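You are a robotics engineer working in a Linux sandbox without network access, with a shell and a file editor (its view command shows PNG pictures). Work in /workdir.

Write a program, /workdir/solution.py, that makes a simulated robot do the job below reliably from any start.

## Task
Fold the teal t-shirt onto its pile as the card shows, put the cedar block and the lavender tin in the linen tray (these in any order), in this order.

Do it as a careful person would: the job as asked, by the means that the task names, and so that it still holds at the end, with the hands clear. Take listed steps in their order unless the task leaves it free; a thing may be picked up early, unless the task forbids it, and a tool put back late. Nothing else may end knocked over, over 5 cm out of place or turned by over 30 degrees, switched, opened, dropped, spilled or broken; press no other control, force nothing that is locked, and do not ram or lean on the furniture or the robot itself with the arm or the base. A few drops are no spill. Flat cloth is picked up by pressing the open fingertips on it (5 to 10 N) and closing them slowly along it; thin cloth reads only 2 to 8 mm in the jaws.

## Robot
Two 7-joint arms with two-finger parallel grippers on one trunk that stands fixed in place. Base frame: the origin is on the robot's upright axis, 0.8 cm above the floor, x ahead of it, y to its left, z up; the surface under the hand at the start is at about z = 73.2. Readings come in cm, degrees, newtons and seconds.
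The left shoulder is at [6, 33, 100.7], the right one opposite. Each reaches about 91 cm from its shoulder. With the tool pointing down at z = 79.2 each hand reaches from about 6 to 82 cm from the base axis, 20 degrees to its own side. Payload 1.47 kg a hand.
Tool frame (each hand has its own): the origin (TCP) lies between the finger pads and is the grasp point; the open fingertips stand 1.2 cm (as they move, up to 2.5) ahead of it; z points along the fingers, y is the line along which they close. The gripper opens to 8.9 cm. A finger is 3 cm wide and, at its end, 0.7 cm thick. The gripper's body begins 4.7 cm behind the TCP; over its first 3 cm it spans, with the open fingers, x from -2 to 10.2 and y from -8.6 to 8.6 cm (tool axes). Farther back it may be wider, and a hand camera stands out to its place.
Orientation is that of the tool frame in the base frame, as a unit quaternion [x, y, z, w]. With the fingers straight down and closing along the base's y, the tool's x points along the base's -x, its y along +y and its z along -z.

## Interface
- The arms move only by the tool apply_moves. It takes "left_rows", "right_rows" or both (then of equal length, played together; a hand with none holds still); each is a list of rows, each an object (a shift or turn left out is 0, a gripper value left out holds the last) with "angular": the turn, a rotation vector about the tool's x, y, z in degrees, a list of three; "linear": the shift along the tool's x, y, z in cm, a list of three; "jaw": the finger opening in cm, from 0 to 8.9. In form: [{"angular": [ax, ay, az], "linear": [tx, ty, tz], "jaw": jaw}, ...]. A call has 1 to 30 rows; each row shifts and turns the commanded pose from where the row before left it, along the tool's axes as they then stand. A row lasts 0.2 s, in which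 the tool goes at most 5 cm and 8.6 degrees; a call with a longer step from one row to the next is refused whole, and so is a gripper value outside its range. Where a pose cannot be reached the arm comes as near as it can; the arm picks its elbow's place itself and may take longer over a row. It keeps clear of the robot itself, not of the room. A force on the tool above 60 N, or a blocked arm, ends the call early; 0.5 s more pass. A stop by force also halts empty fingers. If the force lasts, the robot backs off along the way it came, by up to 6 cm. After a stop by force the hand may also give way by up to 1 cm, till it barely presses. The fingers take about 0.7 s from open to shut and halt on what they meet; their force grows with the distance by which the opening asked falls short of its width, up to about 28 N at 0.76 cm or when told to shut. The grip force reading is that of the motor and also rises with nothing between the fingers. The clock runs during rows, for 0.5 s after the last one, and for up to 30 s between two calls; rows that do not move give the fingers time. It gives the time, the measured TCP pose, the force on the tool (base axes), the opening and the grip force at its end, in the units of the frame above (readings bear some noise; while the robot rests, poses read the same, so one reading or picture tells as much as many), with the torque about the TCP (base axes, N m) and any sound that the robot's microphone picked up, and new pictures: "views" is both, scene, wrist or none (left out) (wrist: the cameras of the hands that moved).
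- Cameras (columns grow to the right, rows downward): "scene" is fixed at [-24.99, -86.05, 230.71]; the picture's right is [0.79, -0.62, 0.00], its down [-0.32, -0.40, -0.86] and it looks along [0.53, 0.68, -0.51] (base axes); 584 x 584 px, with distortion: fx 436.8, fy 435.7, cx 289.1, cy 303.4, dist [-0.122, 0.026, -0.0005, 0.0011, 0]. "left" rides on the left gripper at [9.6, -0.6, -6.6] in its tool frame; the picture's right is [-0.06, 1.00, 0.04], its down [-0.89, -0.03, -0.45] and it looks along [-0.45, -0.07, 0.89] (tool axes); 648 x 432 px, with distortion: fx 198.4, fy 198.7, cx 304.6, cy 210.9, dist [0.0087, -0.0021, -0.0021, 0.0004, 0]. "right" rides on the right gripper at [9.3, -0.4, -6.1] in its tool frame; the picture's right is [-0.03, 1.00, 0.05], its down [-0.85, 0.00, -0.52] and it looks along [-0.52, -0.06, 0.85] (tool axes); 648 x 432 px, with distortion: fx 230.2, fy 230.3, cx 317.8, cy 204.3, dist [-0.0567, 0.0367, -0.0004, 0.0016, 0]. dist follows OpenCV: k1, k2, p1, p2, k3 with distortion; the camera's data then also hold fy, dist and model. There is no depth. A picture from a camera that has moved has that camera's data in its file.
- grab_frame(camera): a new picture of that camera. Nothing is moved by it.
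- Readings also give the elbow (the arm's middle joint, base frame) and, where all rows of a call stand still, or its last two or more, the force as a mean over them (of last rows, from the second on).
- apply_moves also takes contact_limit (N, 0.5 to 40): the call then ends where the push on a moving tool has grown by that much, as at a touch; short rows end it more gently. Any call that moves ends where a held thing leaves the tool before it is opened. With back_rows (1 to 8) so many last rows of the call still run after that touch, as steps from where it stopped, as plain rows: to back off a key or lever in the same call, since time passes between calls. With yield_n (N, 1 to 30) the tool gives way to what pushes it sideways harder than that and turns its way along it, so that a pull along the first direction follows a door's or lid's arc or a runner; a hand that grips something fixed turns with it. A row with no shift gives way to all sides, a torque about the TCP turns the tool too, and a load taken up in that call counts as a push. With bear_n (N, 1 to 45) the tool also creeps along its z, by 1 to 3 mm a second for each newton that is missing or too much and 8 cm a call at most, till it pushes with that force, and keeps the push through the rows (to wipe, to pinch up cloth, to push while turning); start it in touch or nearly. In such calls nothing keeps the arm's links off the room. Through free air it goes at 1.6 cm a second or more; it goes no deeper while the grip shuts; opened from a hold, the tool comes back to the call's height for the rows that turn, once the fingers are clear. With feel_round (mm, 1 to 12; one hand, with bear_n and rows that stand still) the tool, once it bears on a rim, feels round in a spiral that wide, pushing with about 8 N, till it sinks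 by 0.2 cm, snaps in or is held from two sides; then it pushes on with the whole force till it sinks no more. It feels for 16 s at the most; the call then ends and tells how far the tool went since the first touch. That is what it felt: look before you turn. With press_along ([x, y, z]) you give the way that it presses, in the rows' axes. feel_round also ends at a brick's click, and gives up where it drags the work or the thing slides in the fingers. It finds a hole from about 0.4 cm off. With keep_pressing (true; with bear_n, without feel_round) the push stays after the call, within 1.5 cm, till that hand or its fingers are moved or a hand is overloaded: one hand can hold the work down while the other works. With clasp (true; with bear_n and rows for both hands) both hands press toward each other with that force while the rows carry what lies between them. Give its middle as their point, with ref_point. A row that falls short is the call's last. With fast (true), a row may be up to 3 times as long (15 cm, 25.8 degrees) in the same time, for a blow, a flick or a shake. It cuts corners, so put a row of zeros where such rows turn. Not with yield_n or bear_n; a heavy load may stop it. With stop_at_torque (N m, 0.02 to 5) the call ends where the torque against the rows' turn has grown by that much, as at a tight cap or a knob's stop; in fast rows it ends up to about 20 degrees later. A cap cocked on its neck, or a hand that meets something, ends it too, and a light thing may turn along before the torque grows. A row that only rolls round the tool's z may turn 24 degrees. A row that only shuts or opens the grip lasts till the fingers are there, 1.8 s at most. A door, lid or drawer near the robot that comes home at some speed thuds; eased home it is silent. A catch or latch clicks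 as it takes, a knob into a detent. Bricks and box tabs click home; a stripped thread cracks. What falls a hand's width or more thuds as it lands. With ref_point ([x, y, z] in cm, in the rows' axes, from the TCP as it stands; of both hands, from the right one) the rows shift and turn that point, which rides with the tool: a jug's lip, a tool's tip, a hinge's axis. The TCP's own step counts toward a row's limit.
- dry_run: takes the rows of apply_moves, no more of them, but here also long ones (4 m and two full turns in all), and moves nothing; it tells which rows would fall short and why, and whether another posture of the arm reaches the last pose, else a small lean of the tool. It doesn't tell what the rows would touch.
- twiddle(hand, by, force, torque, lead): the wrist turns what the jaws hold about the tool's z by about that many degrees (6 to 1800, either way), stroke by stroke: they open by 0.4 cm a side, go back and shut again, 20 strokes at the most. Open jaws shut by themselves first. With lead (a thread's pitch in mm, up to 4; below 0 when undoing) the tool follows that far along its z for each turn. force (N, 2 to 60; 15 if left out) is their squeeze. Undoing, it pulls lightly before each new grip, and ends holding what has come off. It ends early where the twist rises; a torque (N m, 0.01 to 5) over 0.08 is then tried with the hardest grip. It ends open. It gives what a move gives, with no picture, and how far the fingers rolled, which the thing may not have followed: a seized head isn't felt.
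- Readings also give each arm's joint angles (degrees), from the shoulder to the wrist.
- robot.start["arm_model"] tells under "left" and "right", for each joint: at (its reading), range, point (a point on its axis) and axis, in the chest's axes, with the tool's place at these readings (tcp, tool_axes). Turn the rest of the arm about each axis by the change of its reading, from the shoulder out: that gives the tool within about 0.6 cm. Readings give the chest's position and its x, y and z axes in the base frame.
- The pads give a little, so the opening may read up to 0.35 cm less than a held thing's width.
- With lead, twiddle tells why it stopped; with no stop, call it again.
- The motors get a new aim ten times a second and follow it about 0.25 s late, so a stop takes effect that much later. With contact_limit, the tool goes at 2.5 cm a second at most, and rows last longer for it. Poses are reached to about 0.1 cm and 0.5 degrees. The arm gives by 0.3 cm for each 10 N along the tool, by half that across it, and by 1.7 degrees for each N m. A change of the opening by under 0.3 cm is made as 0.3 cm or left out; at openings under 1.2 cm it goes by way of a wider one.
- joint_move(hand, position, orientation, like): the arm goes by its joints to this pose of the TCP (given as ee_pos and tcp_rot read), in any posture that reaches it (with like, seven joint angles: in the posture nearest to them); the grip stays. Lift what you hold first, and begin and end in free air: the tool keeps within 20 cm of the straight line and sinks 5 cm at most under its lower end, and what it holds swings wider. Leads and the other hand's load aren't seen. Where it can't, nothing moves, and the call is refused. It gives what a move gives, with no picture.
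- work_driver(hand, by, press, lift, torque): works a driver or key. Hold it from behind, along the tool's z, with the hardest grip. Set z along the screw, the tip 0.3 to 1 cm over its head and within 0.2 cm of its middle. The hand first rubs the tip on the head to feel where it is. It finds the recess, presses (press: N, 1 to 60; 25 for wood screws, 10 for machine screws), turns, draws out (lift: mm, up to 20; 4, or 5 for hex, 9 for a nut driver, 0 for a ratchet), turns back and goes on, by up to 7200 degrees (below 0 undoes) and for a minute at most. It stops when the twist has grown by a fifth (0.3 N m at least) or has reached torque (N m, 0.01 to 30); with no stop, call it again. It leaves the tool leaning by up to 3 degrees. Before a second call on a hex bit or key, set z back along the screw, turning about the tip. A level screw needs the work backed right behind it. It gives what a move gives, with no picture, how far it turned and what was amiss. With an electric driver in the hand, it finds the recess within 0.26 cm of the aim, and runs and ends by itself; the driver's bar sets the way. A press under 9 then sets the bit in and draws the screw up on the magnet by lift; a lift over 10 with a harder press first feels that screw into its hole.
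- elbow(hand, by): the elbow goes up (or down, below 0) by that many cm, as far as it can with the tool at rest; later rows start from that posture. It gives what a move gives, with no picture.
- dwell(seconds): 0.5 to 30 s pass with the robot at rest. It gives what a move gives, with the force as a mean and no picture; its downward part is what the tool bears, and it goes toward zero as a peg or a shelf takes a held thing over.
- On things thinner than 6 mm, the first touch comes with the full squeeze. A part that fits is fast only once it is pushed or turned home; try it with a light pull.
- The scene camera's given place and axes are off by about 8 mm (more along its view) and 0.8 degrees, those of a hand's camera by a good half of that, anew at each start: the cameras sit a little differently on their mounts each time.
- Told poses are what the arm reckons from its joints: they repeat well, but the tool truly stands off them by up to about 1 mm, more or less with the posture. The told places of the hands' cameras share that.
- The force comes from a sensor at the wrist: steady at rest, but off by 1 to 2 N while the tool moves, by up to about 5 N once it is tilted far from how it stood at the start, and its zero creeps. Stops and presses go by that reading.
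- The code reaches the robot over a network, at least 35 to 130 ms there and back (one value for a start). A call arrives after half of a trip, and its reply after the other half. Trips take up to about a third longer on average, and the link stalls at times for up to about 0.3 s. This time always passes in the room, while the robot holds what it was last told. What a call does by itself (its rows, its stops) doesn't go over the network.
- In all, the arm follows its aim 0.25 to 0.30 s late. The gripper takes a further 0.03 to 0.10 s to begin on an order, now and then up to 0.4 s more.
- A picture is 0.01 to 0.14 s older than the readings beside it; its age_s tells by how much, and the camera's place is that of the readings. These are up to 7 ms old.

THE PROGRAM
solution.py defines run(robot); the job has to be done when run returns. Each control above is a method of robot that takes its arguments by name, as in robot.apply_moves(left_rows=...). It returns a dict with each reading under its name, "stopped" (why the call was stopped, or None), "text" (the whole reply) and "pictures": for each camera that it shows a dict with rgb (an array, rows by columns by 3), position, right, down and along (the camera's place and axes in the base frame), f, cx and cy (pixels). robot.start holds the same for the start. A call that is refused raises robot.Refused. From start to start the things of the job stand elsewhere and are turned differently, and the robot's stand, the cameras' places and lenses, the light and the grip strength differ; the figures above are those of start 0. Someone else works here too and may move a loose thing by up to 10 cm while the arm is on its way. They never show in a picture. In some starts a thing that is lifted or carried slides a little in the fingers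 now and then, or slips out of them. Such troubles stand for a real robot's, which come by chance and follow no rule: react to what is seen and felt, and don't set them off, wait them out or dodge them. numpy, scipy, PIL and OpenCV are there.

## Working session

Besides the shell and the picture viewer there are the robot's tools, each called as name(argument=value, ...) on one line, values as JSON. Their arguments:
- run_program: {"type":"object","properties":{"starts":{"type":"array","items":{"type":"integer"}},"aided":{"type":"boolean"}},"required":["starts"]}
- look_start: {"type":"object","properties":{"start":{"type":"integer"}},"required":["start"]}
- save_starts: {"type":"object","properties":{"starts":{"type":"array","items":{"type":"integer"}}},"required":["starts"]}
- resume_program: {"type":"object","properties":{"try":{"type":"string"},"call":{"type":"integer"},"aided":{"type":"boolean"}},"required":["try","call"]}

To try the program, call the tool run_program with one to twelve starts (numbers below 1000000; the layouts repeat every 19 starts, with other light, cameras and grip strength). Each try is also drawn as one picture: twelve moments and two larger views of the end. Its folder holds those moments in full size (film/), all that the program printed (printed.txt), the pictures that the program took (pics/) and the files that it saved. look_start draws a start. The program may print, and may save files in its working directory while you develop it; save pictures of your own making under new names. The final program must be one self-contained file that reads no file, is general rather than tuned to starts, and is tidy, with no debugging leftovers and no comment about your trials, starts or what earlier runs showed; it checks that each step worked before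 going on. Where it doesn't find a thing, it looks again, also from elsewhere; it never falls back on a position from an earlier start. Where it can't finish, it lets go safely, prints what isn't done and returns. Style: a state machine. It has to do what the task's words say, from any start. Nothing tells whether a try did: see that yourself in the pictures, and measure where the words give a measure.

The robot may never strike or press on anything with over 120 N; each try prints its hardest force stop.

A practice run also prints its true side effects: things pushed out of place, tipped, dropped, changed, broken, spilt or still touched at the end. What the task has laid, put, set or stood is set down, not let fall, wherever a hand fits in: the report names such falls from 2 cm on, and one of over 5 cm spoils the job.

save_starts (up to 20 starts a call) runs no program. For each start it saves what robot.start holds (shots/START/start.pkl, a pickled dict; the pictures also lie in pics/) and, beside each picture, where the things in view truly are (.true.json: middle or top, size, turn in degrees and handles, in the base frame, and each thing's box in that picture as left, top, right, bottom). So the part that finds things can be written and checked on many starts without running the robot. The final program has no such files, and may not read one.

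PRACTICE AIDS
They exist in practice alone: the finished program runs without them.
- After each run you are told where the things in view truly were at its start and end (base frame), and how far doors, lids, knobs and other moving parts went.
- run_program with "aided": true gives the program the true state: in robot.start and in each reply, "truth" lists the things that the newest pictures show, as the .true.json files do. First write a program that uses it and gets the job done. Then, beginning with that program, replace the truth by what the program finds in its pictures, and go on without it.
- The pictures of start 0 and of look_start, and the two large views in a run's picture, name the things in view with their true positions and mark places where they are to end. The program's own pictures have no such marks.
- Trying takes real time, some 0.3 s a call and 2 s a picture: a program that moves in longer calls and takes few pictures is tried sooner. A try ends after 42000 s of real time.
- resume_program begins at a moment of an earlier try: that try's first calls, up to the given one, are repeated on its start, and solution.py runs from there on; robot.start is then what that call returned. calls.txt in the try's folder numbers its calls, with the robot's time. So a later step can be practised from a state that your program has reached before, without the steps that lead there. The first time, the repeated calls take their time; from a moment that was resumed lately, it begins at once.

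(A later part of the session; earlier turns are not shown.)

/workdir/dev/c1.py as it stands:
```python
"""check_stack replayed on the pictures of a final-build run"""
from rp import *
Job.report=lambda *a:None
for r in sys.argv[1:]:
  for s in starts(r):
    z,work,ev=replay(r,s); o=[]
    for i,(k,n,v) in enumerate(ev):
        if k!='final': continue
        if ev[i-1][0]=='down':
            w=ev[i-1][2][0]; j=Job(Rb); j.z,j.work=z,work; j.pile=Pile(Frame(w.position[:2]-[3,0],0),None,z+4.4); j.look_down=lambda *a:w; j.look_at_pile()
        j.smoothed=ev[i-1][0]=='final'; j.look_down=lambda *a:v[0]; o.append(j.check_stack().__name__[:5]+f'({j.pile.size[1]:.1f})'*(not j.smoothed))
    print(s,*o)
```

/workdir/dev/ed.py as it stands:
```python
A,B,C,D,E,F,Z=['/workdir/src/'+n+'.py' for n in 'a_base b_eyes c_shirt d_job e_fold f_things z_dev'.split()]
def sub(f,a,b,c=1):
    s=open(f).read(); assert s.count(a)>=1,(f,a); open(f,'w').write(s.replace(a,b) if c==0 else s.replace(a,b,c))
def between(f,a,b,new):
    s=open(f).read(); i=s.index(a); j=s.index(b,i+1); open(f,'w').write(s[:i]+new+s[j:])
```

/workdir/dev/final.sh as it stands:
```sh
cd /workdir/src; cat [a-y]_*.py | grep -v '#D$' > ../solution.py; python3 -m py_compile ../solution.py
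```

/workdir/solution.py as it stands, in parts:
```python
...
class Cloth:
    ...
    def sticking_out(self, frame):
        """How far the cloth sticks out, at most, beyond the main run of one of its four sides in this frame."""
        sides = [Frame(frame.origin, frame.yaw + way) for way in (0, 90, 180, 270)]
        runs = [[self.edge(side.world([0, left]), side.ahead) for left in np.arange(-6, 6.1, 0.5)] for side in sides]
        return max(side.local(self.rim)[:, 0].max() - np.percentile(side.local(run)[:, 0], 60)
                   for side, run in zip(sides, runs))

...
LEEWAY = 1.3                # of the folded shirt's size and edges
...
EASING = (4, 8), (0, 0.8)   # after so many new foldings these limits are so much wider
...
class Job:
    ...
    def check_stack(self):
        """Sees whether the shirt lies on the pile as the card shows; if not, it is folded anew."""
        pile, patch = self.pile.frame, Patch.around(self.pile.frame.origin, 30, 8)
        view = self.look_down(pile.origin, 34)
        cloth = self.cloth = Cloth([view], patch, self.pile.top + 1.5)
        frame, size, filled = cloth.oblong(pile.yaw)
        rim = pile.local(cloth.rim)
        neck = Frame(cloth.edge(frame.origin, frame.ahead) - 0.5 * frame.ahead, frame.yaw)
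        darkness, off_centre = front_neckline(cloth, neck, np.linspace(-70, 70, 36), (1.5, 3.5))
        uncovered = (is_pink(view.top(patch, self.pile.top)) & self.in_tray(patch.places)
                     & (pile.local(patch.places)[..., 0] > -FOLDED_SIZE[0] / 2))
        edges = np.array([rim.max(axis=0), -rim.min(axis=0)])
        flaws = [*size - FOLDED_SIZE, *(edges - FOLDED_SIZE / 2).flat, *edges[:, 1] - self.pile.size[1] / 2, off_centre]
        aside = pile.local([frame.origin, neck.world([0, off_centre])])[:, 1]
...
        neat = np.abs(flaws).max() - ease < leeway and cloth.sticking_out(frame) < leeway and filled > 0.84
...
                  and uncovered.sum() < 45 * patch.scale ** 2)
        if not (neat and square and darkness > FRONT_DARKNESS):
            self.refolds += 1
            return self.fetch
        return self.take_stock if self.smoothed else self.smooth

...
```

```bash
cd /workdir/dev; cat > e40.py <<'EOF'
from ed import *
sub(E,"""        leeway, ease = LEEWAY if self.smoothed else LEEWAY + 0.5, np.interp(self.refolds, *EASING)
        neat = np.abs(flaws).max() - ease < leeway and cloth.sticking_out(frame) < leeway and filled > 0.84
""","""        ease = np.interp(self.refolds, *EASING) + (0 if self.smoothed else 0.5)
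        neat = np.abs(flaws).max() - ease < LEEWAY and cloth.sticking_out(frame) < 1 + ease / 2 and filled > 0.84
""")
EOF
python3 e40.py; sh final.sh; python3 c1.py 41 | grep -v NOTE | tr '\n' ';'; cp ../solution.py final_v3.py; awk 'length>120' ../solution.py; grep -n -A24 "def check_stack" ../solution.py
```

```text
430 smoot(15.7) smoot(15.7) take_;431 smoot(15.8) smoot(15.8) fetch;432 smoot(15.9) smoot(15.9) fetch smoot(15.9) take_;433 smoot(16.0) fetch;434 smoot(16.5) fetch;435 fetch(16.0) smoot(16.0) take_;436 smoot(15.7) take_;437 smoot(15.5) take_;438 fetch(15.7) smoot(15.6) smoot(15.7) take_;439 smoot(16.1) take_;440 smoot(15.5) take_;441 fetch(15.7) smoot(15.7) take_;1372:    def check_stack(self):
1373-        """Sees whether the shirt lies on the pile as the card shows; if not, it is folded anew."""
1374-        pile, patch = self.pile.frame, Patch.around(self.pile.frame.origin, 30, 8)
1375-        view = self.look_down(pile.origin, 34)
1376-        cloth = self.cloth = Cloth([view], patch, self.pile.top + 1.5)
1377-        frame, size, filled = cloth.oblong(pile.yaw)
1378-        rim = pile.local(cloth.rim)
1379-        neck = Frame(cloth.edge(frame.origin, frame.ahead) - 0.5 * frame.ahead, frame.yaw)
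1380-        darkness, off_centre = front_neckline(cloth, neck, np.linspace(-70, 70, 36), (1.5, 3.5))
1381-        uncovered = (is_pink(view.top(patch, self.pile.top)) & self.in_tray(patch.places)
1382-                     & (pile.local(patch.places)[..., 0] > -FOLDED_SIZE[0] / 2))
1383-        edges = np.array([rim.max(axis=0), -rim.min(axis=0)])
1384-        flaws = [*size - FOLDED_SIZE, *(edges - FOLDED_SIZE / 2).flat, *edges[:, 1] - self.pile.size[1] / 2, off_centre]
1385-        aside = pile.local([frame.origin, neck.world([0, off_centre])])[:, 1]
1386-        ease = np.interp(self.refolds, *EASING) + (0 if self.smoothed else 0.5)
1387-        neat = np.abs(flaws).max() - ease < LEEWAY and cloth.sticking_out(frame) < 1 + ease / 2 and filled > 0.84
1388-        square = (np.all(np.abs(aside) - ease < CENTRING) and abs(wrap(frame.yaw - pile.yaw)) < 7 + 4 * ease
1389-                  and uncovered.sum() < 45 * patch.scale ** 2)
1390-        if not (neat and square and darkness > FRONT_DARKNESS):
1391-            self.refolds += 1
1392-            return self.fetch
1393-        return self.take_stock if self.smoothed else self.smooth
1394-
1395-    def smooth(self):
1396-        """Pats the shirt on the pile flat."""
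```

run_program(starts=[442,443,444,445,446,447,448,449,451,457,458,460], aided=false)

```text
start 442: the program ran to its end; ended at 365 s after 172 calls; force stops 0; side effects: none; picture: runs/042_start442/film.png
truly, at the start (base frame, cm): teal baby t-shirt middle [77.7, 35.9, 77.5], its own corners (two of the hem, then the upper outer ends) [[73.3, 31.7, 74.3], [76.5, 33.6, 74.3], [86.4, 31.7, 74.7], [73.4, 44.6, 74.2]], the middle of its top edge [85.5, 41.1, 74.8], 24% lying open; cedar block middle [55.1, 47.4, 75.1], turned -71.0 degrees; linen tray top [73.3, -26.0, 74.5], turned -87.0 degrees; lavender tin middle [56.2, 34.6, 75.3], turned 36.0 degrees
truly, at the end (base frame, cm): teal baby t-shirt middle [67.0, -27.0, 79.9], its own corners (two of the hem, then the upper outer ends) [[75.8, -24.6, 79.8], [75.3, -28.7, 79.4], [68.3, -20.8, 80.6], [68.3, -32.2, 79.7]], the middle of its top edge [76.1, -25.9, 80.0], 25% lying open; cedar block middle [84.7, -20.8, 75.6], turned 3.0 degrees; lavender tin middle [85.7, -29.9, 75.7], turned 17.0 degrees; folded baby t-shirt middle [68.4, -26.8, 77.5], turned -86.0 degrees; folded baby t-shirt middle [68.9, -26.1, 75.5], turned -88.0 degrees; linen tray middle [73.3, -26.0, 75.2], turned -87.0 degrees; folding card middle [96.1, -23.1, 85.8], turned -84.0 degrees
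truly, parts that move: brown carton back wall turns from 90 (shut) to 0 (open) degrees: 178 at the start, 178 to 178 on the way, 178 at the end; brown carton back top flap turns from 90 (shut) to 0 (open) degrees: 0 at the start, 0 to 0 on the way, 0 at the end; brown carton back bottom flap turns from 90 (shut) to 0 (open) degrees: 0 at the start, 0 to 0 on the way, 0 at the end

start 443: the program ran to its end; ended at 663 s after 296 calls; force stops 0; side effects: none; picture: runs/042_start443/film.png
truly, at the start (base frame, cm): teal baby t-shirt middle [76.7, 42.0, 76.1], its own corners (two of the hem, then the upper outer ends) [[79.3, 43.6, 73.3], [82.4, 37.6, 73.3], [80.9, 34.5, 73.2], [70.8, 47.2, 73.3]], the middle of its top edge [78.3, 39.4, 76.9], 23% lying open; cedar block middle [54.4, 54.0, 74.1], turned -127.0 degrees; linen tray top [74.7, -24.3, 73.6], turned -85.0 degrees; lavender tin middle [58.2, 43.9, 74.2], turned 11.0 degrees; folded baby t-shirt middle [69.8, -25.3, 76.6], turned -84.0 degrees; folded baby t-shirt middle [70.3, -24.6, 74.6], turned -86.0 degrees; linen tray middle [74.7, -24.3, 74.3], turned -85.0 degrees
truly, at the end (base frame, cm): teal baby t-shirt middle [68.8, -25.6, 78.8], its own corners (two of the hem, then the upper outer ends) [[77.0, -21.8, 78.6], [78.1, -25.6, 78.9], [70.2, -20.7, 79.0], [71.7, -31.0, 78.8]], the middle of its top edge [77.0, -24.5, 79.3], 26% lying open; cedar block middle [85.9, -18.9, 74.5], turned -176.0 degrees; linen tray top [74.8, -24.5, 73.6], turned -85.0 degrees; lavender tin middle [86.9, -28.2, 74.6], turned -18.0 degrees; folded baby t-shirt middle [69.9, -25.4, 76.6], turned -84.0 degrees; folded baby t-shirt middle [70.4, -24.8, 74.6], turned -87.0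 degrees; linen tray middle [74.8, -24.5, 74.3], turned -85.0 degrees; folding card middle [97.4, -20.6, 84.8], turned -84.0 degrees

start 444: the program ran to its end; ended at 2084 s after 947 calls; force stops 0; side effects: none; picture: runs/042_start444/film.png
truly, at the start (base frame, cm): teal baby t-shirt middle [77.9, 19.0, 77.6], its own corners (two of the hem, then the upper outer ends) [[81.3, 23.5, 74.9], [83.2, 15.4, 74.9], [80.1, 9.4, 76.0], [72.0, 16.1, 74.9]], the middle of its top edge [74.6, 14.1, 80.5], 24% lying open; cedar block middle [59.8, 36.1, 75.8], turned -85.0 degrees; linen tray top [66.6, -45.3, 75.1], turned -101.0 degrees; lavender tin middle [61.1, 26.0, 75.9], turned 6.0 degrees; folded baby t-shirt middle [61.9, -44.9, 78.2], turned -100.0 degrees; folded baby t-shirt middle [62.5, -44.4, 76.2], turned -102.0 degrees
truly, at the end (base frame, cm): teal baby t-shirt middle [61.1, -45.1, 80.3], its own corners (two of the hem, then the upper outer ends) [[70.2, -43.5, 79.7], [70.2, -49.6, 80.3], [63.2, -40.3, 80.3], [61.9, -51.9, 80.6]], the middle of its top edge [69.6, -46.5, 79.9], 26% lying open; cedar block middle [78.2, -42.9, 76.2], turned -10.0 degrees; lavender tin middle [76.4, -51.9, 76.3], turned -17.0 degrees; folded baby t-shirt middle [61.9, -45.1, 78.2], turned -100.0 degrees; folded baby t-shirt middle [62.6, -44.5, 76.2], turned -102.0 degrees; linen tray middle [66.7, -45.4, 75.8], turned -101.0 degrees; folding card middle [90.8, -42.5, 86.4], turned -91.0 degrees
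truly, parts that move: brown carton left wall turns from 90 (shut) to 0 (open) degrees: 2 at the start, 2 to 2 on the way, 2 at the end; brown carton left bottom flap turns from 90 (shut) to 0 (open) degrees: 0 at the start, 0 to 0 on the way, 0 at the end; brown carton front bottom flap turns from 90 (shut) to 0 (open) degrees: 0 at the start, 0 to 0 on the way, 0 at the end; brown carton back bottom flap turns from 90 (shut) to 0 (open) degrees: 0 at the start, 0 to 0 on the way, 0 at the end
Hitch in stack: the arm finds no way onto the pile

start 445: the program ran to its end; ended at 950 s after 421 calls; force stops 0; side effects: none; picture: runs/042_start445/film.png
truly, at the start (base frame, cm): teal baby t-shirt middle [79.0, 21.6, 75.9], its own corners (two of the hem, then the upper outer ends) [[74.1, 19.9, 73.6], [70.0, 27.6, 73.7], [73.6, 29.9, 74.2], [84.9, 17.8, 73.6]], the middle of its top edge [79.4, 25.3, 76.1], 28% lying open; cedar block middle [53.2, 35.0, 74.6], turned -88.0 degrees; linen tray top [72.0, -40.7, 73.9], turned -82.0 degrees; lavender tin middle [55.1, 25.0, 74.6], turned 29.0 degrees; folded baby t-shirt middle [67.5, -41.8, 76.9], turned -81.0 degrees; folded baby t-shirt middle [67.9, -41.1, 74.9], turned -84.0 degrees; linen tray middle [72.0, -40.7, 74.5], turned -82.0 degrees
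truly, at the end (base frame, cm): teal baby t-shirt middle [66.8, -42.4, 79.2], its own corners (two of the hem, then the upper outer ends) [[75.6, -36.2, 78.3], [74.7, -43.9, 78.4], [68.9, -36.8, 79.9], [69.2, -45.2, 79.9]], the middle of its top edge [75.3, -41.7, 78.1], 26% lying open; cedar block middle [81.4, -34.6, 75.0], turned -172.0 degrees; lavender tin middle [82.9, -43.6, 75.0], turned -14.0 degrees; folded baby t-shirt middle [67.5, -41.9, 76.9], turned -81.0 degrees; folded baby t-shirt middle [67.9, -41.2, 74.9], turned -83.0 degrees; linen tray middle [72.0, -40.7, 74.5], turned -82.0 degrees; folding card middle [93.9, -30.3, 85.2], turned -85.0 degrees
truly, parts that move: brown carton left bottom flap turns from 90 (shut) to 0 (open) degrees: 0 at the start, 0 to 0 on the way, 0 at the end; brown carton front bottom flap turns from 90 (shut) to 0 (open) degrees: 0 at the start, 0 to 0 on the way, 0 at the end; brown carton back bottom flap turns from 90 (shut) to 0 (open) degrees: 0 at the start, 0 to 0 on the way, 0 at the end

start 446: the program ran to its end; ended at 474 s after 238 calls; force stops 0; side effects: none; picture: runs/042_start446/film.png
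truly, at the start (base frame, cm): teal baby t-shirt middle [80.6, 20.5, 77.5], its own corners (two of the hem, then the upper outer ends) [[77.8, 19.4, 74.7], [75.6, 25.7, 74.7], [77.6, 28.5, 74.6], [85.6, 14.4, 74.7]], the middle of its top edge [79.5, 23.3, 78.3], 22% lying open; cedar block middle [60.5, 39.5, 75.5], turned -72.0 degrees; linen tray top [66.4, -39.3, 75.0], turned -94.0 degrees; lavender tin middle [63.1, 23.9, 75.6], turned 19.0 degrees; folded baby t-shirt middle [61.5, -39.5, 78.0], turned -93.0 degrees; folded baby t-shirt middle [62.1, -38.9, 76.0], turned -96.0 degrees; linen tray middle [66.4, -39.3, 75.7], turned -94.0 degrees; folding card middle [90.1, -41.2, 86.2], turned -95.0 degrees
truly, at the end (base frame, cm): teal baby t-shirt middle [60.7, -39.2, 80.2], its own corners (two of the hem, then the upper outer ends) [[69.8, -36.8, 80.2], [69.4, -41.1, 80.1], [62.5, -34.0, 80.5], [62.8, -43.0, 80.0]], the middle of its top edge [69.3, -38.9, 80.5], 26% lying open; cedar block middle [78.1, -35.2, 75.9], turned -4.0 degrees; lavender tin middle [77.5, -44.7, 76.0], turned 22.0 degrees; folded baby t-shirt middle [61.5, -39.5, 78.0], turned -93.0 degrees; folded baby t-shirt middle [62.1, -38.9, 76.0], turned -96.0 degrees; linen tray middle [66.4, -39.3, 75.7], turned -94.0 degrees; folding card middle [90.1, -41.2, 86.2], turned -95.0 degrees
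Hitch in stow: stopped in row 5 (right hand): the held thing left the tool; the commanded pose is now the measured one
Hitch in stow: stopped in row 7 (right hand): the held thing left the tool; the commanded pose is now the measured one

start 447: the program ran to its end; ended at 1033 s after 474 calls; force stops 0; side effects: none; picture: runs/042_start447/film.png
truly, at the start (base frame, cm): teal baby t-shirt middle [82.3, 19.7, 76.1], its own corners (two of the hem, then the upper outer ends) [[79.4, 18.8, 73.2], [77.7, 25.3, 73.2], [79.8, 28.0, 73.1], [86.9, 13.3, 73.3]], the middle of its top edge [81.3, 22.6, 76.8], 22% lying open; cedar block middle [63.5, 38.3, 74.0], turned -95.0 degrees; linen tray top [63.3, -35.1, 73.5], turned -97.0 degrees; lavender tin middle [63.2, 26.9, 74.1], turned -3.0 degrees; folded baby t-shirt middle [58.8, -35.1, 76.5], turned -96.0 degrees; folded baby t-shirt middle [59.4, -34.5, 74.5], turned -99.0 degrees; linen tray middle [63.3, -35.1, 74.2], turned -97.0 degrees
truly, at the end (base frame, cm): teal baby t-shirt middle [58.3, -35.3, 78.6], its own corners (two of the hem, then the upper outer ends) [[67.2, -33.2, 78.2], [67.0, -39.6, 78.2], [59.4, -30.1, 78.8], [60.9, -40.0, 79.1]], the middle of its top edge [67.1, -36.7, 77.9], 26% lying open; cedar block middle [73.5, -31.7, 74.4], turned 173.0 degrees; lavender tin middle [73.4, -41.0, 74.5], turned -28.0 degrees; folded baby t-shirt middle [58.8, -35.1, 76.5], turned -96.0 degrees; folded baby t-shirt middle [59.4, -34.5, 74.5], turned -99.0 degrees; linen tray middle [63.3, -35.1, 74.2], turned -97.0 degrees; folding card middle [88.0, -44.1, 84.7], turned -97.0 degrees
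truly, parts that move: brown carton front bottom flap turns from 90 (shut) to 0 (open) degrees: 0 at the start, 0 to 0 on the way, 0 at the end; brown carton left bottom flap turns from 90 (shut) to 0 (open) degrees: 0 at the start, 0 to 0 on the way, 0 at the end

start 448: the program ran to its end; ended at 949 s after 419 calls; force stops 0; side effects: none; picture: runs/042_start448/film.png
truly, at the start (base frame, cm): teal baby t-shirt middle [69.1, -11.4, 74.5], its own corners (two of the hem, then the upper outer ends) [[52.7, 4.2, 74.4], [49.4, -22.5, 74.7], [75.3, -33.3, 74.5], [80.4, 8.2, 74.5]], the middle of its top edge [85.1, -13.4, 74.4], 100% lying open; cedar block middle [61.3, 29.3, 75.2], turned -73.0 degrees; linen tray top [64.4, -53.7, 74.6], turned -98.0 degrees; lavender tin middle [59.9, 15.2, 75.3], turned 0.0 degrees; folded baby t-shirt middle [59.7, -53.6, 77.6], turned -97.0 degrees; folded baby t-shirt middle [60.4, -53.0, 75.6], turned -100.0 degrees; linen tray middle [64.4, -53.7, 75.3], turned -98.0 degrees
truly, at the end (base frame, cm): teal baby t-shirt middle [58.5, -53.8, 79.9], its own corners (two of the hem, then the upper outer ends) [[69.1, -48.8, 79.9], [66.5, -56.0, 79.5], [63.1, -49.7, 79.8], [59.3, -59.4, 80.2]], the middle of its top edge [67.3, -54.6, 79.7], 25% lying open; cedar block middle [75.7, -50.6, 75.6], turned -8.0 degrees; lavender tin middle [74.7, -59.8, 75.7], turned -50.0 degrees; folded baby t-shirt middle [59.8, -53.6, 77.6], turned -97.0 degrees; folded baby t-shirt middle [60.4, -53.0, 75.6], turned -100.0 degrees; linen tray middle [64.5, -53.7, 75.3], turned -98.0 degrees; folding card middle [88.2, -53.2, 85.9], turned -95.0 degrees
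truly, parts that move: brown carton back bottom flap turns from 90 (shut) to 0 (open) degrees: 0 at the start, 0 to 0 on the way, 0 at the end; brown carton back top flap turns from 90 (shut) to 0 (open) degrees: 0 at the start, 0 to 0 on the way, 0 at the end; brown carton back wall turns from 90 (shut) to 0 (open) degrees: 178 at the start, 178 to 178 on the way, 178 at the end

start 449: the program ran to its end; ended at 961 s after 443 calls; force stops 0; side effects: none; picture: runs/042_start449/film.png
truly, at the start (base frame, cm): teal baby t-shirt middle [73.3, 41.5, 76.6], its own corners (two of the hem, then the upper outer ends) [[77.9, 45.5, 73.4], [74.6, 43.7, 73.4], [64.7, 45.7, 73.9], [77.5, 32.7, 73.4]], the middle of its top edge [65.5, 36.4, 74.0], 24% lying open; cedar block middle [52.5, 53.5, 74.3], turned -134.0 degrees; linen tray top [67.4, -25.2, 73.7], turned -87.0 degrees; lavender tin middle [55.5, 36.9, 74.4], turned 17.0 degrees; folded baby t-shirt middle [62.7, -26.0, 76.7], turned -86.0 degrees; folded baby t-shirt middle [63.2, -25.3, 74.7], turned -88.0 degrees; linen tray middle [67.4, -25.2, 74.4], turned -87.0 degrees
truly, at the end (base frame, cm): teal baby t-shirt middle [62.4, -26.2, 78.9], its own corners (two of the hem, then the upper outer ends) [[72.0, -22.2, 79.1], [71.5, -28.4, 78.6], [63.4, -21.5, 79.8], [63.8, -31.7, 78.7]], the middle of its top edge [71.0, -24.8, 78.7], 25% lying open; cedar block middle [78.4, -20.0, 74.7], turned -177.0 degrees; linen tray top [67.4, -25.2, 73.7], turned -87.0 degrees; lavender tin middle [78.9, -29.2, 74.8], turned -87.0 degrees; folded baby t-shirt middle [62.7, -26.0, 76.7], turned -86.0 degrees; folded baby t-shirt middle [63.2, -25.3, 74.7], turned -88.0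 degrees; linen tray middle [67.4, -25.2, 74.4], turned -87.0 degrees; folding card middle [92.1, -18.8, 84.9], turned -88.0 degrees
truly, parts that move: brown carton back bottom flap turns from 90 (shut) to 0 (open) degrees: 0 at the start, 0 to 0 on the way, 0 at the end; brown carton front bottom flap turns from 90 (shut) to 0 (open) degrees: 0 at the start, 0 to 0 on the way, 0 at the end; brown carton left bottom flap turns from 90 (shut) to 0 (open) degrees: 0 at the start, 0 to 0 on the way, 0 at the end
Hitch in pass_on: stopped in row 10 (left hand): the held thing left the tool; the commanded pose is now the measured one
Hitch in pick: the lavender tin is not in the fingers

start 451: the program ran to its end; ended at 1417 s after 615 calls; force stops 0; side effects: none; picture: runs/042_start451/film.png
truly, at the start (base frame, cm): teal baby t-shirt middle [76.3, 17.4, 77.9], its own corners (two of the hem, then the upper outer ends) [[81.1, 21.1, 74.6], [77.7, 19.5, 74.6], [68.0, 22.2, 75.1], [79.9, 8.3, 74.6]], the middle of its top edge [68.1, 12.8, 75.2], 24% lying open; cedar block middle [59.2, 30.2, 75.5], turned -114.0 degrees; linen tray top [67.2, -44.8, 74.9], turned -91.0 degrees; lavender tin middle [58.5, 18.4, 75.6], turned -13.0 degrees
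truly, at the end (base frame, cm): teal baby t-shirt middle [62.2, -45.6, 80.1], its own corners (two of the hem, then the upper outer ends) [[71.4, -40.2, 79.7], [71.3, -50.1, 79.9], [64.2, -40.1, 81.0], [63.9, -48.8, 80.1]], the middle of its top edge [70.5, -46.0, 79.8], 26% lying open; cedar block middle [77.4, -40.3, 75.9], turned 179.0 degrees; lavender tin middle [77.6, -49.7, 76.0], turned -57.0 degrees; folded baby t-shirt middle [62.5, -45.3, 77.9], turned -90.0 degrees; folded baby t-shirt middle [63.2, -44.6, 75.9], turned -93.0 degrees; linen tray middle [67.2, -44.8, 75.6], turned -91.0 degrees; folding card middle [90.3, -46.1, 86.1], turned -88.0 degrees
truly, parts that move: brown carton left bottom flap turns from 90 (shut) to 0 (open) degrees: 0 at the start, 0 to 0 on the way, 0 at the end

start 457: the program ran to its end; ended at 587 s after 273 calls; force stops 0; side effects: none; picture: runs/042_start457/film.png
truly, at the start (base frame, cm): teal baby t-shirt middle [79.9, 12.0, 78.3], its own corners (two of the hem, then the upper outer ends) [[84.9, 15.4, 75.1], [81.4, 14.1, 75.1], [71.9, 17.4, 75.6], [82.8, 2.7, 75.1]], the middle of its top edge [71.4, 8.0, 75.7], 24% lying open; cedar block middle [59.1, 25.7, 75.9], turned -95.0 degrees; linen tray top [65.2, -46.6, 75.4], turned -92.0 degrees; lavender tin middle [59.2, 11.0, 76.1], turned -18.0 degrees; folded baby t-shirt middle [60.7, -47.0, 78.4], turned -91.0 degrees; folded baby t-shirt middle [61.2, -46.4, 76.4], turned -93.0 degrees; linen tray middle [65.2, -46.6, 76.1], turned -92.0 degrees
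truly, at the end (base frame, cm): teal baby t-shirt middle [58.7, -46.8, 80.6], its own corners (two of the hem, then the upper outer ends) [[66.9, -43.7, 80.1], [67.1, -47.9, 80.4], [61.4, -41.5, 81.2], [60.9, -50.5, 80.3]], the middle of its top edge [67.8, -48.1, 80.6], 27% lying open; cedar block middle [75.4, -42.1, 76.3], turned -2.0 degrees; lavender tin middle [75.5, -51.3, 76.5], turned -59.0 degrees; folded baby t-shirt middle [60.7, -47.0, 78.4], turned -91.0 degrees; folded baby t-shirt middle [61.2, -46.4, 76.4], turned -93.0 degrees; linen tray middle [65.2, -46.6, 76.1], turned -92.0 degrees; folding card middle [87.7, -53.8, 86.6], turned -95.0 degrees
truly, parts that move: brown carton left wall turns from 90 (shut) to 0 (open) degrees: 2 at the start, 2 to 2 on the way, 2 at the end; brown carton left bottom flap turns from 90 (shut) to 0 (open) degrees: 0 at the start, 0 to 0 on the way, 0 at the end

start 458: the program ran to its end; ended at 1265 s after 551 calls; force stops 0; side effects: none; picture: runs/042_start458/film.png
truly, at the start (base frame, cm): teal baby t-shirt middle [80.7, 21.4, 76.8], its own corners (two of the hem, then the upper outer ends) [[78.0, 20.3, 73.9], [75.8, 26.6, 73.9], [77.7, 29.4, 73.8], [85.8, 15.3, 74.0]], the middle of its top edge [79.6, 24.2, 77.5], 22% lying open; cedar block middle [63.7, 38.1, 74.7], turned -48.0 degrees; linen tray top [67.3, -42.4, 74.2], turned -97.0 degrees; lavender tin middle [60.9, 23.9, 74.8], turned 10.0 degrees
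truly, at the end (base frame, cm): teal baby t-shirt middle [61.8, -42.0, 79.4], its own corners (two of the hem, then the upper outer ends) [[71.0, -37.7, 79.7], [70.8, -46.6, 79.7], [63.2, -36.8, 79.7], [62.9, -46.2, 79.2]], the middle of its top edge [70.6, -43.5, 79.4], 28% lying open; cedar block middle [79.6, -39.2, 75.1], turned -7.0 degrees; lavender tin middle [79.3, -48.4, 75.2], turned -1.0 degrees; folded baby t-shirt middle [62.3, -42.7, 77.2], turned -95.0 degrees; linen tray middle [67.4, -42.7, 74.9], turned -96.0 degrees; folding card middle [91.1, -41.6, 85.4], turned -94.0 degrees

start 460: the program ran to its end; ended at 1548 s after 713 calls; force stops 0; side effects: none; picture: runs/042_start460/film.png
truly, at the start (base frame, cm): teal baby t-shirt middle [75.8, 33.4, 76.6], its own corners (two of the hem, then the upper outer ends) [[73.2, 31.9, 73.7], [70.2, 37.9, 73.7], [71.7, 41.0, 73.7], [81.6, 28.0, 73.8]], the middle of its top edge [74.3, 36.0, 77.3], 22% lying open; cedar block middle [54.3, 44.0, 74.6], turned -49.0 degrees; lavender tin middle [55.1, 34.1, 74.7], turned 20.0 degrees; folded baby t-shirt middle [65.5, -26.9, 77.0], turned -81.0 degrees
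truly, at the end (base frame, cm): teal baby t-shirt middle [64.5, -27.8, 79.2], its own corners (two of the hem, then the upper outer ends) [[73.8, -22.0, 78.9], [72.3, -28.7, 78.6], [66.6, -21.8, 79.8], [66.6, -33.0, 79.2]], the middle of its top edge [72.9, -26.0, 78.6], 26% lying open; cedar block middle [79.6, -20.5, 75.0], turned 6.0 degrees; lavender tin middle [81.2, -29.5, 75.1], turned -29.0 degrees; folded baby t-shirt middle [65.7, -27.2, 77.0], turned -82.0 degrees; folded baby t-shirt middle [66.2, -26.5, 75.0], turned -85.0 degrees; linen tray middle [70.2, -26.1, 74.8], turned -84.0 degrees; folding card middle [93.5, -27.7, 85.2], turned -85.0 degrees
truly, parts that move: brown carton back wall turns from 90 (shut) to 0 (open) degrees: 178 at the start, 178 to 178 on the way, 178 at the end; brown carton left bottom flap turns from 90 (shut) to 0 (open) degrees: 0 at the start, 0 to 0 on the way, 0 at the end; brown carton back bottom flap turns from 90 (shut) to 0 (open) degrees: 0 at the start, 0 to 0 on the way, 0 at the end; brown carton back top flap turns from 90 (shut) to 0 (open) degrees: 0 at the start, 0 to 0 on the way, 0 at the end; brown carton right wall turns from 90 (shut) to 0 (open) degrees: 2 at the start, 2 to 2 on the way, 2 at the end
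Hitch in spread: a pinch took no cloth
Hitch in spread: stopped in row 30 (right hand): the held thing left the tool; the commanded pose is now the measured one
Hitch in spread: a pinch took no cloth
Hitch in pass_on: stopped in row 1 (left hand): the held thing left the tool; the commanded pose is now the measured one
Hitch in pick: the lavender tin is not in the fingers
```

```bash
cd /workdir/dev; cmp final_v3.py ../solution.py && echo same; timeout 570 python3 rp.py 42 | cut -c1-420
```

```text
same
442: u u m0.23 m0.10 Dr[-0.4 -0.6] <89:[12.9 33.8]0.95> <97:[34.1 13.5]0.94> <110:[17.6 14.1]0.92> 
     STACK125 [18.2 14.2] [-8.8 -7.2][9.3 7. ] f0.90 yaw-0 out0.8 dk0.13 oc0.1 aside[-0.1 -0.1] 
     STACK148 [17.7 14.4] [-8.9 -7.1][8.8 7.3] f0.92 yaw1 out0.4 dk0.14 oc-0.0 aside[0.1 0.2]
443: <30:[16.8 17.8]0.75> u u m0.13 u m0.34 m0.29 m0.22 Dr[-0.5 -0.1] <124:[14.6 34.9]0.88> <132:[35.2 15.2]0.86> <144:[17.7 16.2]0.85> 
     STACK158 [18.1 16.7] [-9.1 -9.1][9.4 7.9] f0.87 yaw-8 out0.5 dk0.13 oc-2.9 aside[-0.4 -4.3]
 <168:[15.5 19.1]0.75> u u m0.15 m0.20 m0.23 Dr[-0.2 -0.8] <231:[14.8 33.8]0.87> <238:[33.8 15.2]0.86> <250:[18.7 15.8]0.84> 
     STACK263 [17.9 15.7] [-8.9 -8.3][9.4 7.7] f0.89 yaw4 out0.8 dk0.12 oc0.1 aside[-0.2 0.4] 
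     STACK285 [17.8 15.7] [-9.4 -8. ][8.8 7.5] f0.89 yaw3 out0.4 dk0.15 oc-0.1 aside[-0.3 -0. ]
444: <29:[15.7 20.7]0.72> u u u m0.55 u u m0.14 m0.13 m0.10 Dr[-0.2 0.2] <141:[15.5 34.5]0.87> m0.48 <162:[18.4 16.2]0.88> 
     STACK175 [18.2 15.9] [-9.6 -8. ][8.8 7.8] f0.88 yaw2 out1.2 dk0.14 oc-1.2 aside[-0. -1.] 
     STACK198 [18.2 15.9] [-9.6 -7.9][8.8 7.9] f0.88 yaw2 out1.2 dk0.14 oc-1.5 aside[0. -1.1]
 <208:[13.2 29.4]0.70> u u m0.22 m0.27 m0.22 Dr[-1.2 -1.2] m0.33 Ur[-0.7 0.6] m0.13 Dr[0.9 1.5] <294:[14.8 33.6]0.93> <302:[34.4 14.9]0.92> <313:[17.7 15.2]0.93> 
     STACK326 [17.9 15.4] [-8.5 -8. ][9.4 7.7] f0.91 yaw3 out0.5 dk0.12 oc1.3 aside[-0.2 1.5] 
     STACK348 [18. 15.6] [-8.9 -7.7][9.1 8.1] f0.89 yaw3 out0.7 dk0.13 oc1.4 aside[0. 1.8]
 <358:[13.1 26.9]0.67> u u u m0.21 m0.21 m0.09 Ul[0.5 0.4] m0.13 Dl[0.3 -0.1] <439:[15. 33.7]0.88> <446:[34.8 15.1]0.87> <458:[18.5 14.8]0.92> 
     STACK470 [18.3 14.8] [-8.7 -7.4][9.6 7.4] f0.88 yaw-2 out0.9 dk0.14 oc-1.1 aside[-0. -1.3] 
     STACK492 [18.1 14.9] [-8.9 -7.4][9.1 7.5] f0.89 yaw-2 out1.0 dk0.15 oc-1.1 aside[0. -1.3]
 <502:[13.3 23.8]0.75> u u m0.26 m0.36 m0.11 Dl[0.4 -2.8] m0.22 Ul[-1.9 1.1] m0.19 Dl[-0.2 0.7] <583:[15.3 34. ]0.90> <590:[34.2 15.1]0.92> <601:[18.2 15.3]0.92> 
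     STACK614 [18. 15.5] [-8.5 -9. ][10.3 7.4] f0.88 yaw-8 out1.2 dk0.12 oc0.1 aside[-0.9 -1.8] 
     STACK635 [17.9 15.5] [-9.2 -9. ][9.7 7.5] f0.88 yaw-10 out0.8 dk0.14 oc-0.5 aside[-0.8 -2.6]
 <645:[16.4 21.5]0.73> u u m0.11 m0.27 Dl[0.5 1.2] m0.07 Ul[2. 1.6] m0.10 Dl[0.5 0.2] m0.52 m0.53 <730:[18.3 15.6]0.94> <747:[18.2 15.6]0.94> 
     STACK760 [18.3 16.6] [-8.1 -7.8][10.2 8.8] f0.86 yaw1 out1.0 dk0.13 oc-1.8 aside[0.5 -1.2]
 <769:[14.7 28. ]0.65> u u m0.16 u m0.23 m0.10 Dl[-2. 0.8] m0.19 Ul[-1.1 -1.8] m0.09 Dl[1.3 0.7] m0.13 Ul[1.7 0.5] u m0.38 m0.20 m0.11 Dl[-0.7 -0.2] <907:[14.1 34.1]0.93> <914:[34.8 14.3]0.90> <925:[17.9 14.7]0.93> 
     STACK937 [18.3 14.9] [-8.8 -7.4][9.4 7.4] f0.87 yaw1 out0.8 dk0.13 oc-0.1 aside[-0. -0.1] 
     STACK959 [18.3 15.1] [-9.1 -7.7][9.2 7.4] f0.87 yaw2 out0.8 dk0.13 oc-0.4 aside[-0.2 -0.4]
445: <29:[24.4 16.6]0.70> u u m0.20 m0.48 m0.13 Dr[1.2 1.7] m0.50 <110:[35.2 14.8]0.92> <123:[18.3 15.2]0.88> 
     STACK137 [18. 14.7] [-8.2 -7.8][9.9 7.1] f0.92 yaw2 out0.5 dk0.13 oc1.3 aside[-0.2 1.5] 
     STACK160 [18.4 14.9] [-8.5 -7.6][9.5 7.5] f0.89 yaw3 out0.9 dk0.15 oc1.5 aside[0. 1.9]
 u u <198:[17.7 40.9]0.57> u u m0.10 m0.09 Dr[0.5 0.4] <246:[15.2 33.9]0.93> <254:[34.3 15.2]0.90> <266:[18.5 15.5]0.86> 
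     STACK280 [18.3 14.9] [-8.9 -7.8][9.3 7.2] f0.88 yaw1 out1.0 dk0.15 oc0.1 aside[-0.3 -0.1] 
     STACK302 [18.4 15.3] [-8.7 -7.7][9.5 7.7] f0.87 yaw1 out1.4 dk0.14 oc0.2 aside[-0. 0.3]
 <312:[14.8 24.9]0.71> u u m0.24 m0.21 m0.17 Dr[-0.3 -0.8] <372:[15.4 32.9]0.89> <379:[33.4 15.1]0.89> <392:[16.9 15.4]0.90> 
     STACK404 [17.7 15. ] [-8.4 -8.2][9.1 6.9] f0.89 yaw1 out0.7 dk0.12 oc-0.1 aside[-0.7 -0.7] 
     STACK426 [17.4 15.1] [-8.8 -8.3][8.8 6.9] f0.90 yaw-2 out0.6 dk0.14 oc0.1 aside[-0.6 -0.7]
446: <28:[20.5 16.4]0.69> u u u m0.32 m0.43 m0.22 m0.09 Dr[0.3 0.5] <124:[14.5 33.6]0.93> <132:[34.1 14.7]0.90> <144:[17.8 15.2]0.89> 
     STACK158 [17.8 15.1] [-9.1 -7.9][9.8 8.1] f0.91 yaw6 out0.8 dk0.14 oc-0.0 aside[0. 0.8] 
     STACK182 [17.6 15. ] [-9.1 -7.7][9.3 8. ] f0.92 yaw6 out0.5 dk0.13 oc0.1 aside[0.1 1. ]
447: <28:[20.5 16.2]0.70> u u m0.16 m0.18 Ul[0.3 1.2] m0.20 Dl[-0. -0.9] <98:[15.6 34. ]0.85> <106:[34.4 15.6]0.85> <119:[17. 15.5]0.89> 
     STACK135 [17.9 14.6] [-8.3 -7. ][9.8 7.9] f0.90 yaw3 out0.8 dk0.00 oc-0.0 aside[0.4 0.8]
 <145:[12.8 22.4]0.75> u u m0.22 m0.20 m0.36 m0.19 Ur[-0.1 -0.9] m0.12 Dr[2.3 2. ] m0.12 Ur[0.8 0.6] u m0.11 m0.21 Ul[-0.6 2.3] m0.22 Dl[0.6 0.2] <288:[14.4 34.2]0.87> <295:[34.7 14.3]0.88> <307:[17.6 14.9]0.90> 
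     STACK320 [17.9 15.1] [-8.7 -7.8][9.3 7.5] f0.85 yaw2 out0.9 dk0.11 oc-1.5 aside[-0.1 -1.3] 
     STACK343 [18. 15.1] [-9.2 -7.3][8.9 7.9] f0.84 yaw3 out1.1 dk0.12 oc-1.5 aside[0.2 -0.9]
 <352:[14.7 24.7]0.70> u u m0.23 u m0.14 m0.10 Dl[0.8 0.1] <417:[14.9 34. ]0.93> <424:[34.5 14.6]0.92> <437:[18. 15.]0.91> 
     STACK450 [17.9 14.8] [-8.1 -7.5][9.8 7.3] f0.91 yaw-2 out0.6 dk0.13 oc-0.5 aside[-0.2 -0.9] 
     STACK472 [18.2 14.7] [-8.6 -7.5][9.6 7.2] f0.90 yaw-0 out0.8 dk0.13 oc-0.7 aside[-0.1 -1. ]
448: m0.08 m0.09 Dl[2.4 0.5] m0.13 Ul[-1.7 0.2] m0.21 Dl[1.4 0.1] m0.13 Ul[-0.9 -3.5] u m0.22 m0.10 Dl[-6. 1.] m0.13 Dl[0.4 -1.7] m0.09 Ul[2.9 -0.2] m0.14 Ul[1.7 -1.7] u m0.13 m0.38 m0.19 Dl[-0.7 -1.1] m0.09 Ul[1.2 0.4] m0.15 Dl[-1. -0.9] <237:[13.8 33.9]0.92> <246:[33.7 14.2]0.92> <258:[17.5 14.5]0.92> 
     STACK272 [18.2 14.6] [-8.9 -7.2][9.1 7.8] f0.87 yaw2 out1.1 dk0.10 oc-0.0 aside[0.4 0.6] 
     STACK294 [18.3 14.6] [-9. -7.1][9.1 7.6] f0.87 yaw2 out1.2 dk0.10 oc0.5 aside[0.2 0.8]
 <304:[12.1 22.8]0.82> u u m0.12 u m0.16 m0.10 Dl[-1. 1.5] <369:[13.9 33.8]0.91> <376:[33.7 13.8]0.91> <388:[18.3 14. ]0.93> 
     STACK401 [17.4 14.7] [-8.8 -7.6][8.7 7.2] f0.92 yaw-2 out0.6 dk0.12 oc-0.0 aside[-0.1 -0.3] 
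     STACK423 [17.3 14.7] [-9.1 -7.7][8.5 7.1] f0.92 yaw-2 out0.5 dk0.12 oc0.3 aside[-0.2 -0.1]
449: <29:[19.5 22. ]0.66> u u m0.28 m0.35 <92:[23.8 29.3]0.66> m0.19 Dr[-0.8 0.3] <115:[14.4 34.2]0.88> <123:[34.3 14.4]0.90> <136:[18. 15.3]0.89> 
     STACK150 [18. 15.5] [-8.7 -8.6][9.7 6.9] f0.86 yaw-4 out0.9 dk0.05 oc-1.9 aside[-0.7 -3.1]
 <161:[13.3 22.8]0.76> u u m0.18 m0.22 m0.68 m0.21 Ur[1.1 -0.2] m0.13 Dr[-0.5 0.6] <248:[15.2 33.4]0.86> <257:[33.7 15.2]0.87> <269:[17.8 15.3]0.89> 
     STACK283 [17.6 15.2] [-9.2 -8.7][8.6 6.5] f0.89 yaw-2 out0.5 dk0.07 oc-0.6 aside[-1. -1.8] 
     STACK305 [17.5 15.6] [-9.3 -8.9][8.4 6.6] f0.88 yaw-2 out0.6 dk0.09 oc-0.9 aside[-0.9 -2. ]
 <315:[15.4 20.3]0.78> u u m0.24 m0.12 Dr[1.1 1.6] <364:[14.7 33.4]0.93> <371:[34.3 14.7]0.91> <383:[17.9 15.6]0.88> 
     STACK397 [18.1 14.7] [-8.2 -7.9][9.8 6.9] f0.89 yaw2 out0.6 dk0.08 oc0.8 aside[-0.3 0.8] 
     STACK418 [17.6 14.6] [-8.2 -7.8][9.4 7. ] f0.91 yaw1 out0.6 dk0.13 oc0.7 aside[-0.4 0.5]
451: <29:[19.5 20.2]0.65> u u m0.14 m0.27 Dl[-0.3 -1.3] m0.23 Dl[1.3 -0.7] m0.24 Ul[-2.1 -0.9] m0.13 Ul[0.4 -1.1] u m0.21 m0.14 Dr[1.5 -0.2] m0.16 Ur[-1.3 -0.3] m0.09 Dr[1.1 0.7] <185:[15.4 34.1]0.90> m0.53 <205:[19.5 15.9]0.87> 
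     STACK219 [19.9 15.9] [-9. -8.5][11.2 7.2] f0.80 yaw-4 out2.1 dk0.13 oc0.5 aside[-1. -0.9]
 <229:[14.8 25. ]0.67> u u u u m0.12 u m0.14 m0.16 m0.61 m0.17 Ul[1. 1.3] m0.13 Dl[0.8 0.2] m0.54 m0.51 <370:[17.7 15.7]0.89> 
     STACK383 [18.3 15.4] [-8.7 -8.6][10. 7.8] f0.89 yaw-8 out0.8 dk0.12 oc-1.7 aside[-0.4 -3.2]
 <393:[13.8 28.3]0.68> u u <420:[15.8 41.3]0.58> u u m0.14 m0.17 m0.17 Dr[1. -0.9] <477:[16. 33.7]0.85> <484:[33.8 16.1]0.84> <496:[18.8 16.3]0.81> u u m0.13 m0.60 m0.19 Dr[-2.3 -0.1] m0.15 Ur[1.3 0.8] m0.14 Dr[-0.5 -0.1] <576:[15. 33.5]0.89> <583:[33.3 15.1]0.89> <594:[18.2 15.5]0.91> 
     STACK607 [18.1 15.4] [-7.9 -8.2][10.4 7.3] f0.90 yaw4 out1.0 dk0.14 oc-0.9 aside[-0.6 -1. ] 
     STACK628 [17.9 15.5] [-8.4 -8.1][9.7 7.3] f0.90 yaw2 out0.8 dk0.15 oc-0.5 aside[-0.5 -0.7]
457: <28:[19.6 20.9]0.65> u u m0.15 m0.36 u m0.22 m0.32 <125:[23.7 30.6]0.62> m0.16 Ul[-3.8 -0.3] m0.19 Dl[2. -1.3] m0.09 Ul[2.3 1.1] u m0.13 m0.11 Ur[0.9 0.7] m0.08 Dr[-0.4 0.5] <216:[15.4 34.2]0.87> <223:[33.8 15.5]0.87> <235:[17.3 15.5]0.89> 
     STACK248 [17.7 15.6] [-9.3 -7.6][8.4 8. ] f0.90 yaw-1 out0.6 dk0.14 oc-1.2 aside[0.2 -1.1] 
     STACK271 [17.8 15.5] [-9.8 -7.6][8. 7.8] f0.90 yaw-1 out0.6 dk0.14 oc-0.9 aside[0.1 -0.9]
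458: <28:[20.3 16.1]0.71> u u u u m0.43 u u u u m0.40 u u <163:[16.9 39.9]0.55> u u <191:[18.3 38. ]0.62> u u u m0.16 m0.27 m0.11 Ur[-0.1 -1.2] m0.17 Dr[-0.9 0.1] <273:[14.7 34.6]0.90> <280:[34.4 15.4]0.87> <292:[17.6 16.2]0.88> 
     STACK306 [17.9 17.6] [-8.9 -8.2][9.5 9.2] f0.86 yaw3 out0.4 dk0.14 oc-2.8 aside[0.3 -2. ]
 <315:[16.8 21.2]0.80> u u m0.21 m0.35 m0.22 Dr[-1.8 -2.3] m0.13 Ur[1.6 -0.1] m0.15 Dr[-0.8 0.8] <399:[15.6 34.8]0.83> <406:[34.4 15.5]0.84> <418:[17.4 17.1]0.86> 
     STACK431 [18.4 16.5] [-9.3 -8.1][9.9 8.7] f0.85 yaw4 out0.7 dk0.14 oc-2.5 aside[0.4 -1.6]
 <441:[15.4 26.3]0.67> u u m0.17 m0.21 m0.11 Dr[0.2 0.1] m0.47 m0.46 <519:[17.8 16.1]0.90> 
     STACK533 [17.8 15.8] [-8.2 -7.7][10.1 8.7] f0.92 yaw3 out0.6 dk0.16 oc-1.2 aside[0.4 -0.4] 
     STACK554 [17.6 15.8] [-8.4 -7.4][9.6 8.8] f0.92 yaw3 out0.6 dk0.16 oc-0.9 aside[0.6 0.1]
460: <29:[20.3 16.2]0.72> u u m0.18 m0.21 m0.30 Ur[-1.5 1. ] m0.09 Dr[0.8 2. ] <113:[14.4 33.5]0.93> <122:[34.3 14.6]0.92> <134:[18.6 14.6]0.94> 
     STACK149 [18. 14.4] [-8.1 -7. ][9.8 7.7] f0.89 yaw2 out0.4 dk0.14 oc1.5 aside[0.3 2.1] 
     STACK172 [18.1 14.3] [-8.4 -6.8][9.6 7.7] f0.90 yaw2 out0.5 dk0.12 oc1.7 aside[0.4 2.3]
 <182:[13.2 28.7]0.68> u u m0.15 m0.21 m0.18 Dr[-0. 0.1] <245:[15.5 34.4]0.86> <252:[32.6 16. ]0.83> u u m0.14 m0.32 m0.37 m0.17 m0.13 u u m0.23 u u m0.42 u m0.39 u m0.40 u m0.25 u m0.15 m0.17 m0.19 m0.22 Ur[1.1 -0.5] m0.08 Dr[0.7 0.4] <508:[14.2 34.6]0.93> <517:[33.2 15.2]0.84> <528:[17.5 15.2]0.89> 
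     STACK541 [18.6 14.5] [-8.5 -8. ][10.2 6.6] f0.88 yaw-1 out0.9 dk0.00 oc2.7 aside[-0.7 1.9]
 <551:[12.6 26.7]0.70> u u m0.16 m0.28 m0.26 Dr[-1.4 -1.5] m0.17 Ur[1. -0.4] m0.17 Dr[0.1 0.2] <634:[14.2 33.7]0.93> <641:[33.8 14.4]0.91> <652:[18.1 14.4]0.92> 
     STACK666 [18. 14.5] [-9. -7.8][8.8 7. ] f0.89 yaw3 out1.0 dk0.14 oc0.6 aside[-0.5 0.5] 
     STACK687 [18. 14.7] [-9.3 -7.6][8.6 7.1] f0.89 yaw0 out1.0 dk0.13 oc0.5 aside[-0.3 0.2]/workdir/dev/rp.py:22: RuntimeWarning: invalid value encountered in arccos
  n,h,p=P[i]; c,a=nominal(h,p); H=c[2]-z; tilt=np.degrees(np.arccos(-a[2,2]))
/workdir/dev/rp.py:22: RuntimeWarning: invalid value encountered in arccos
  n,h,p=P[i]; c,a=nominal(h,p); H=c[2]-z; tilt=np.degrees(np.arccos(-a[2,2]))
/workdir/dev/rp.py:22: RuntimeWarning: invalid value encountered in arccos
  n,h,p=P[i]; c,a=nominal(h,p); H=c[2]-z; tilt=np.degrees(np.arccos(-a[2,2]))
```

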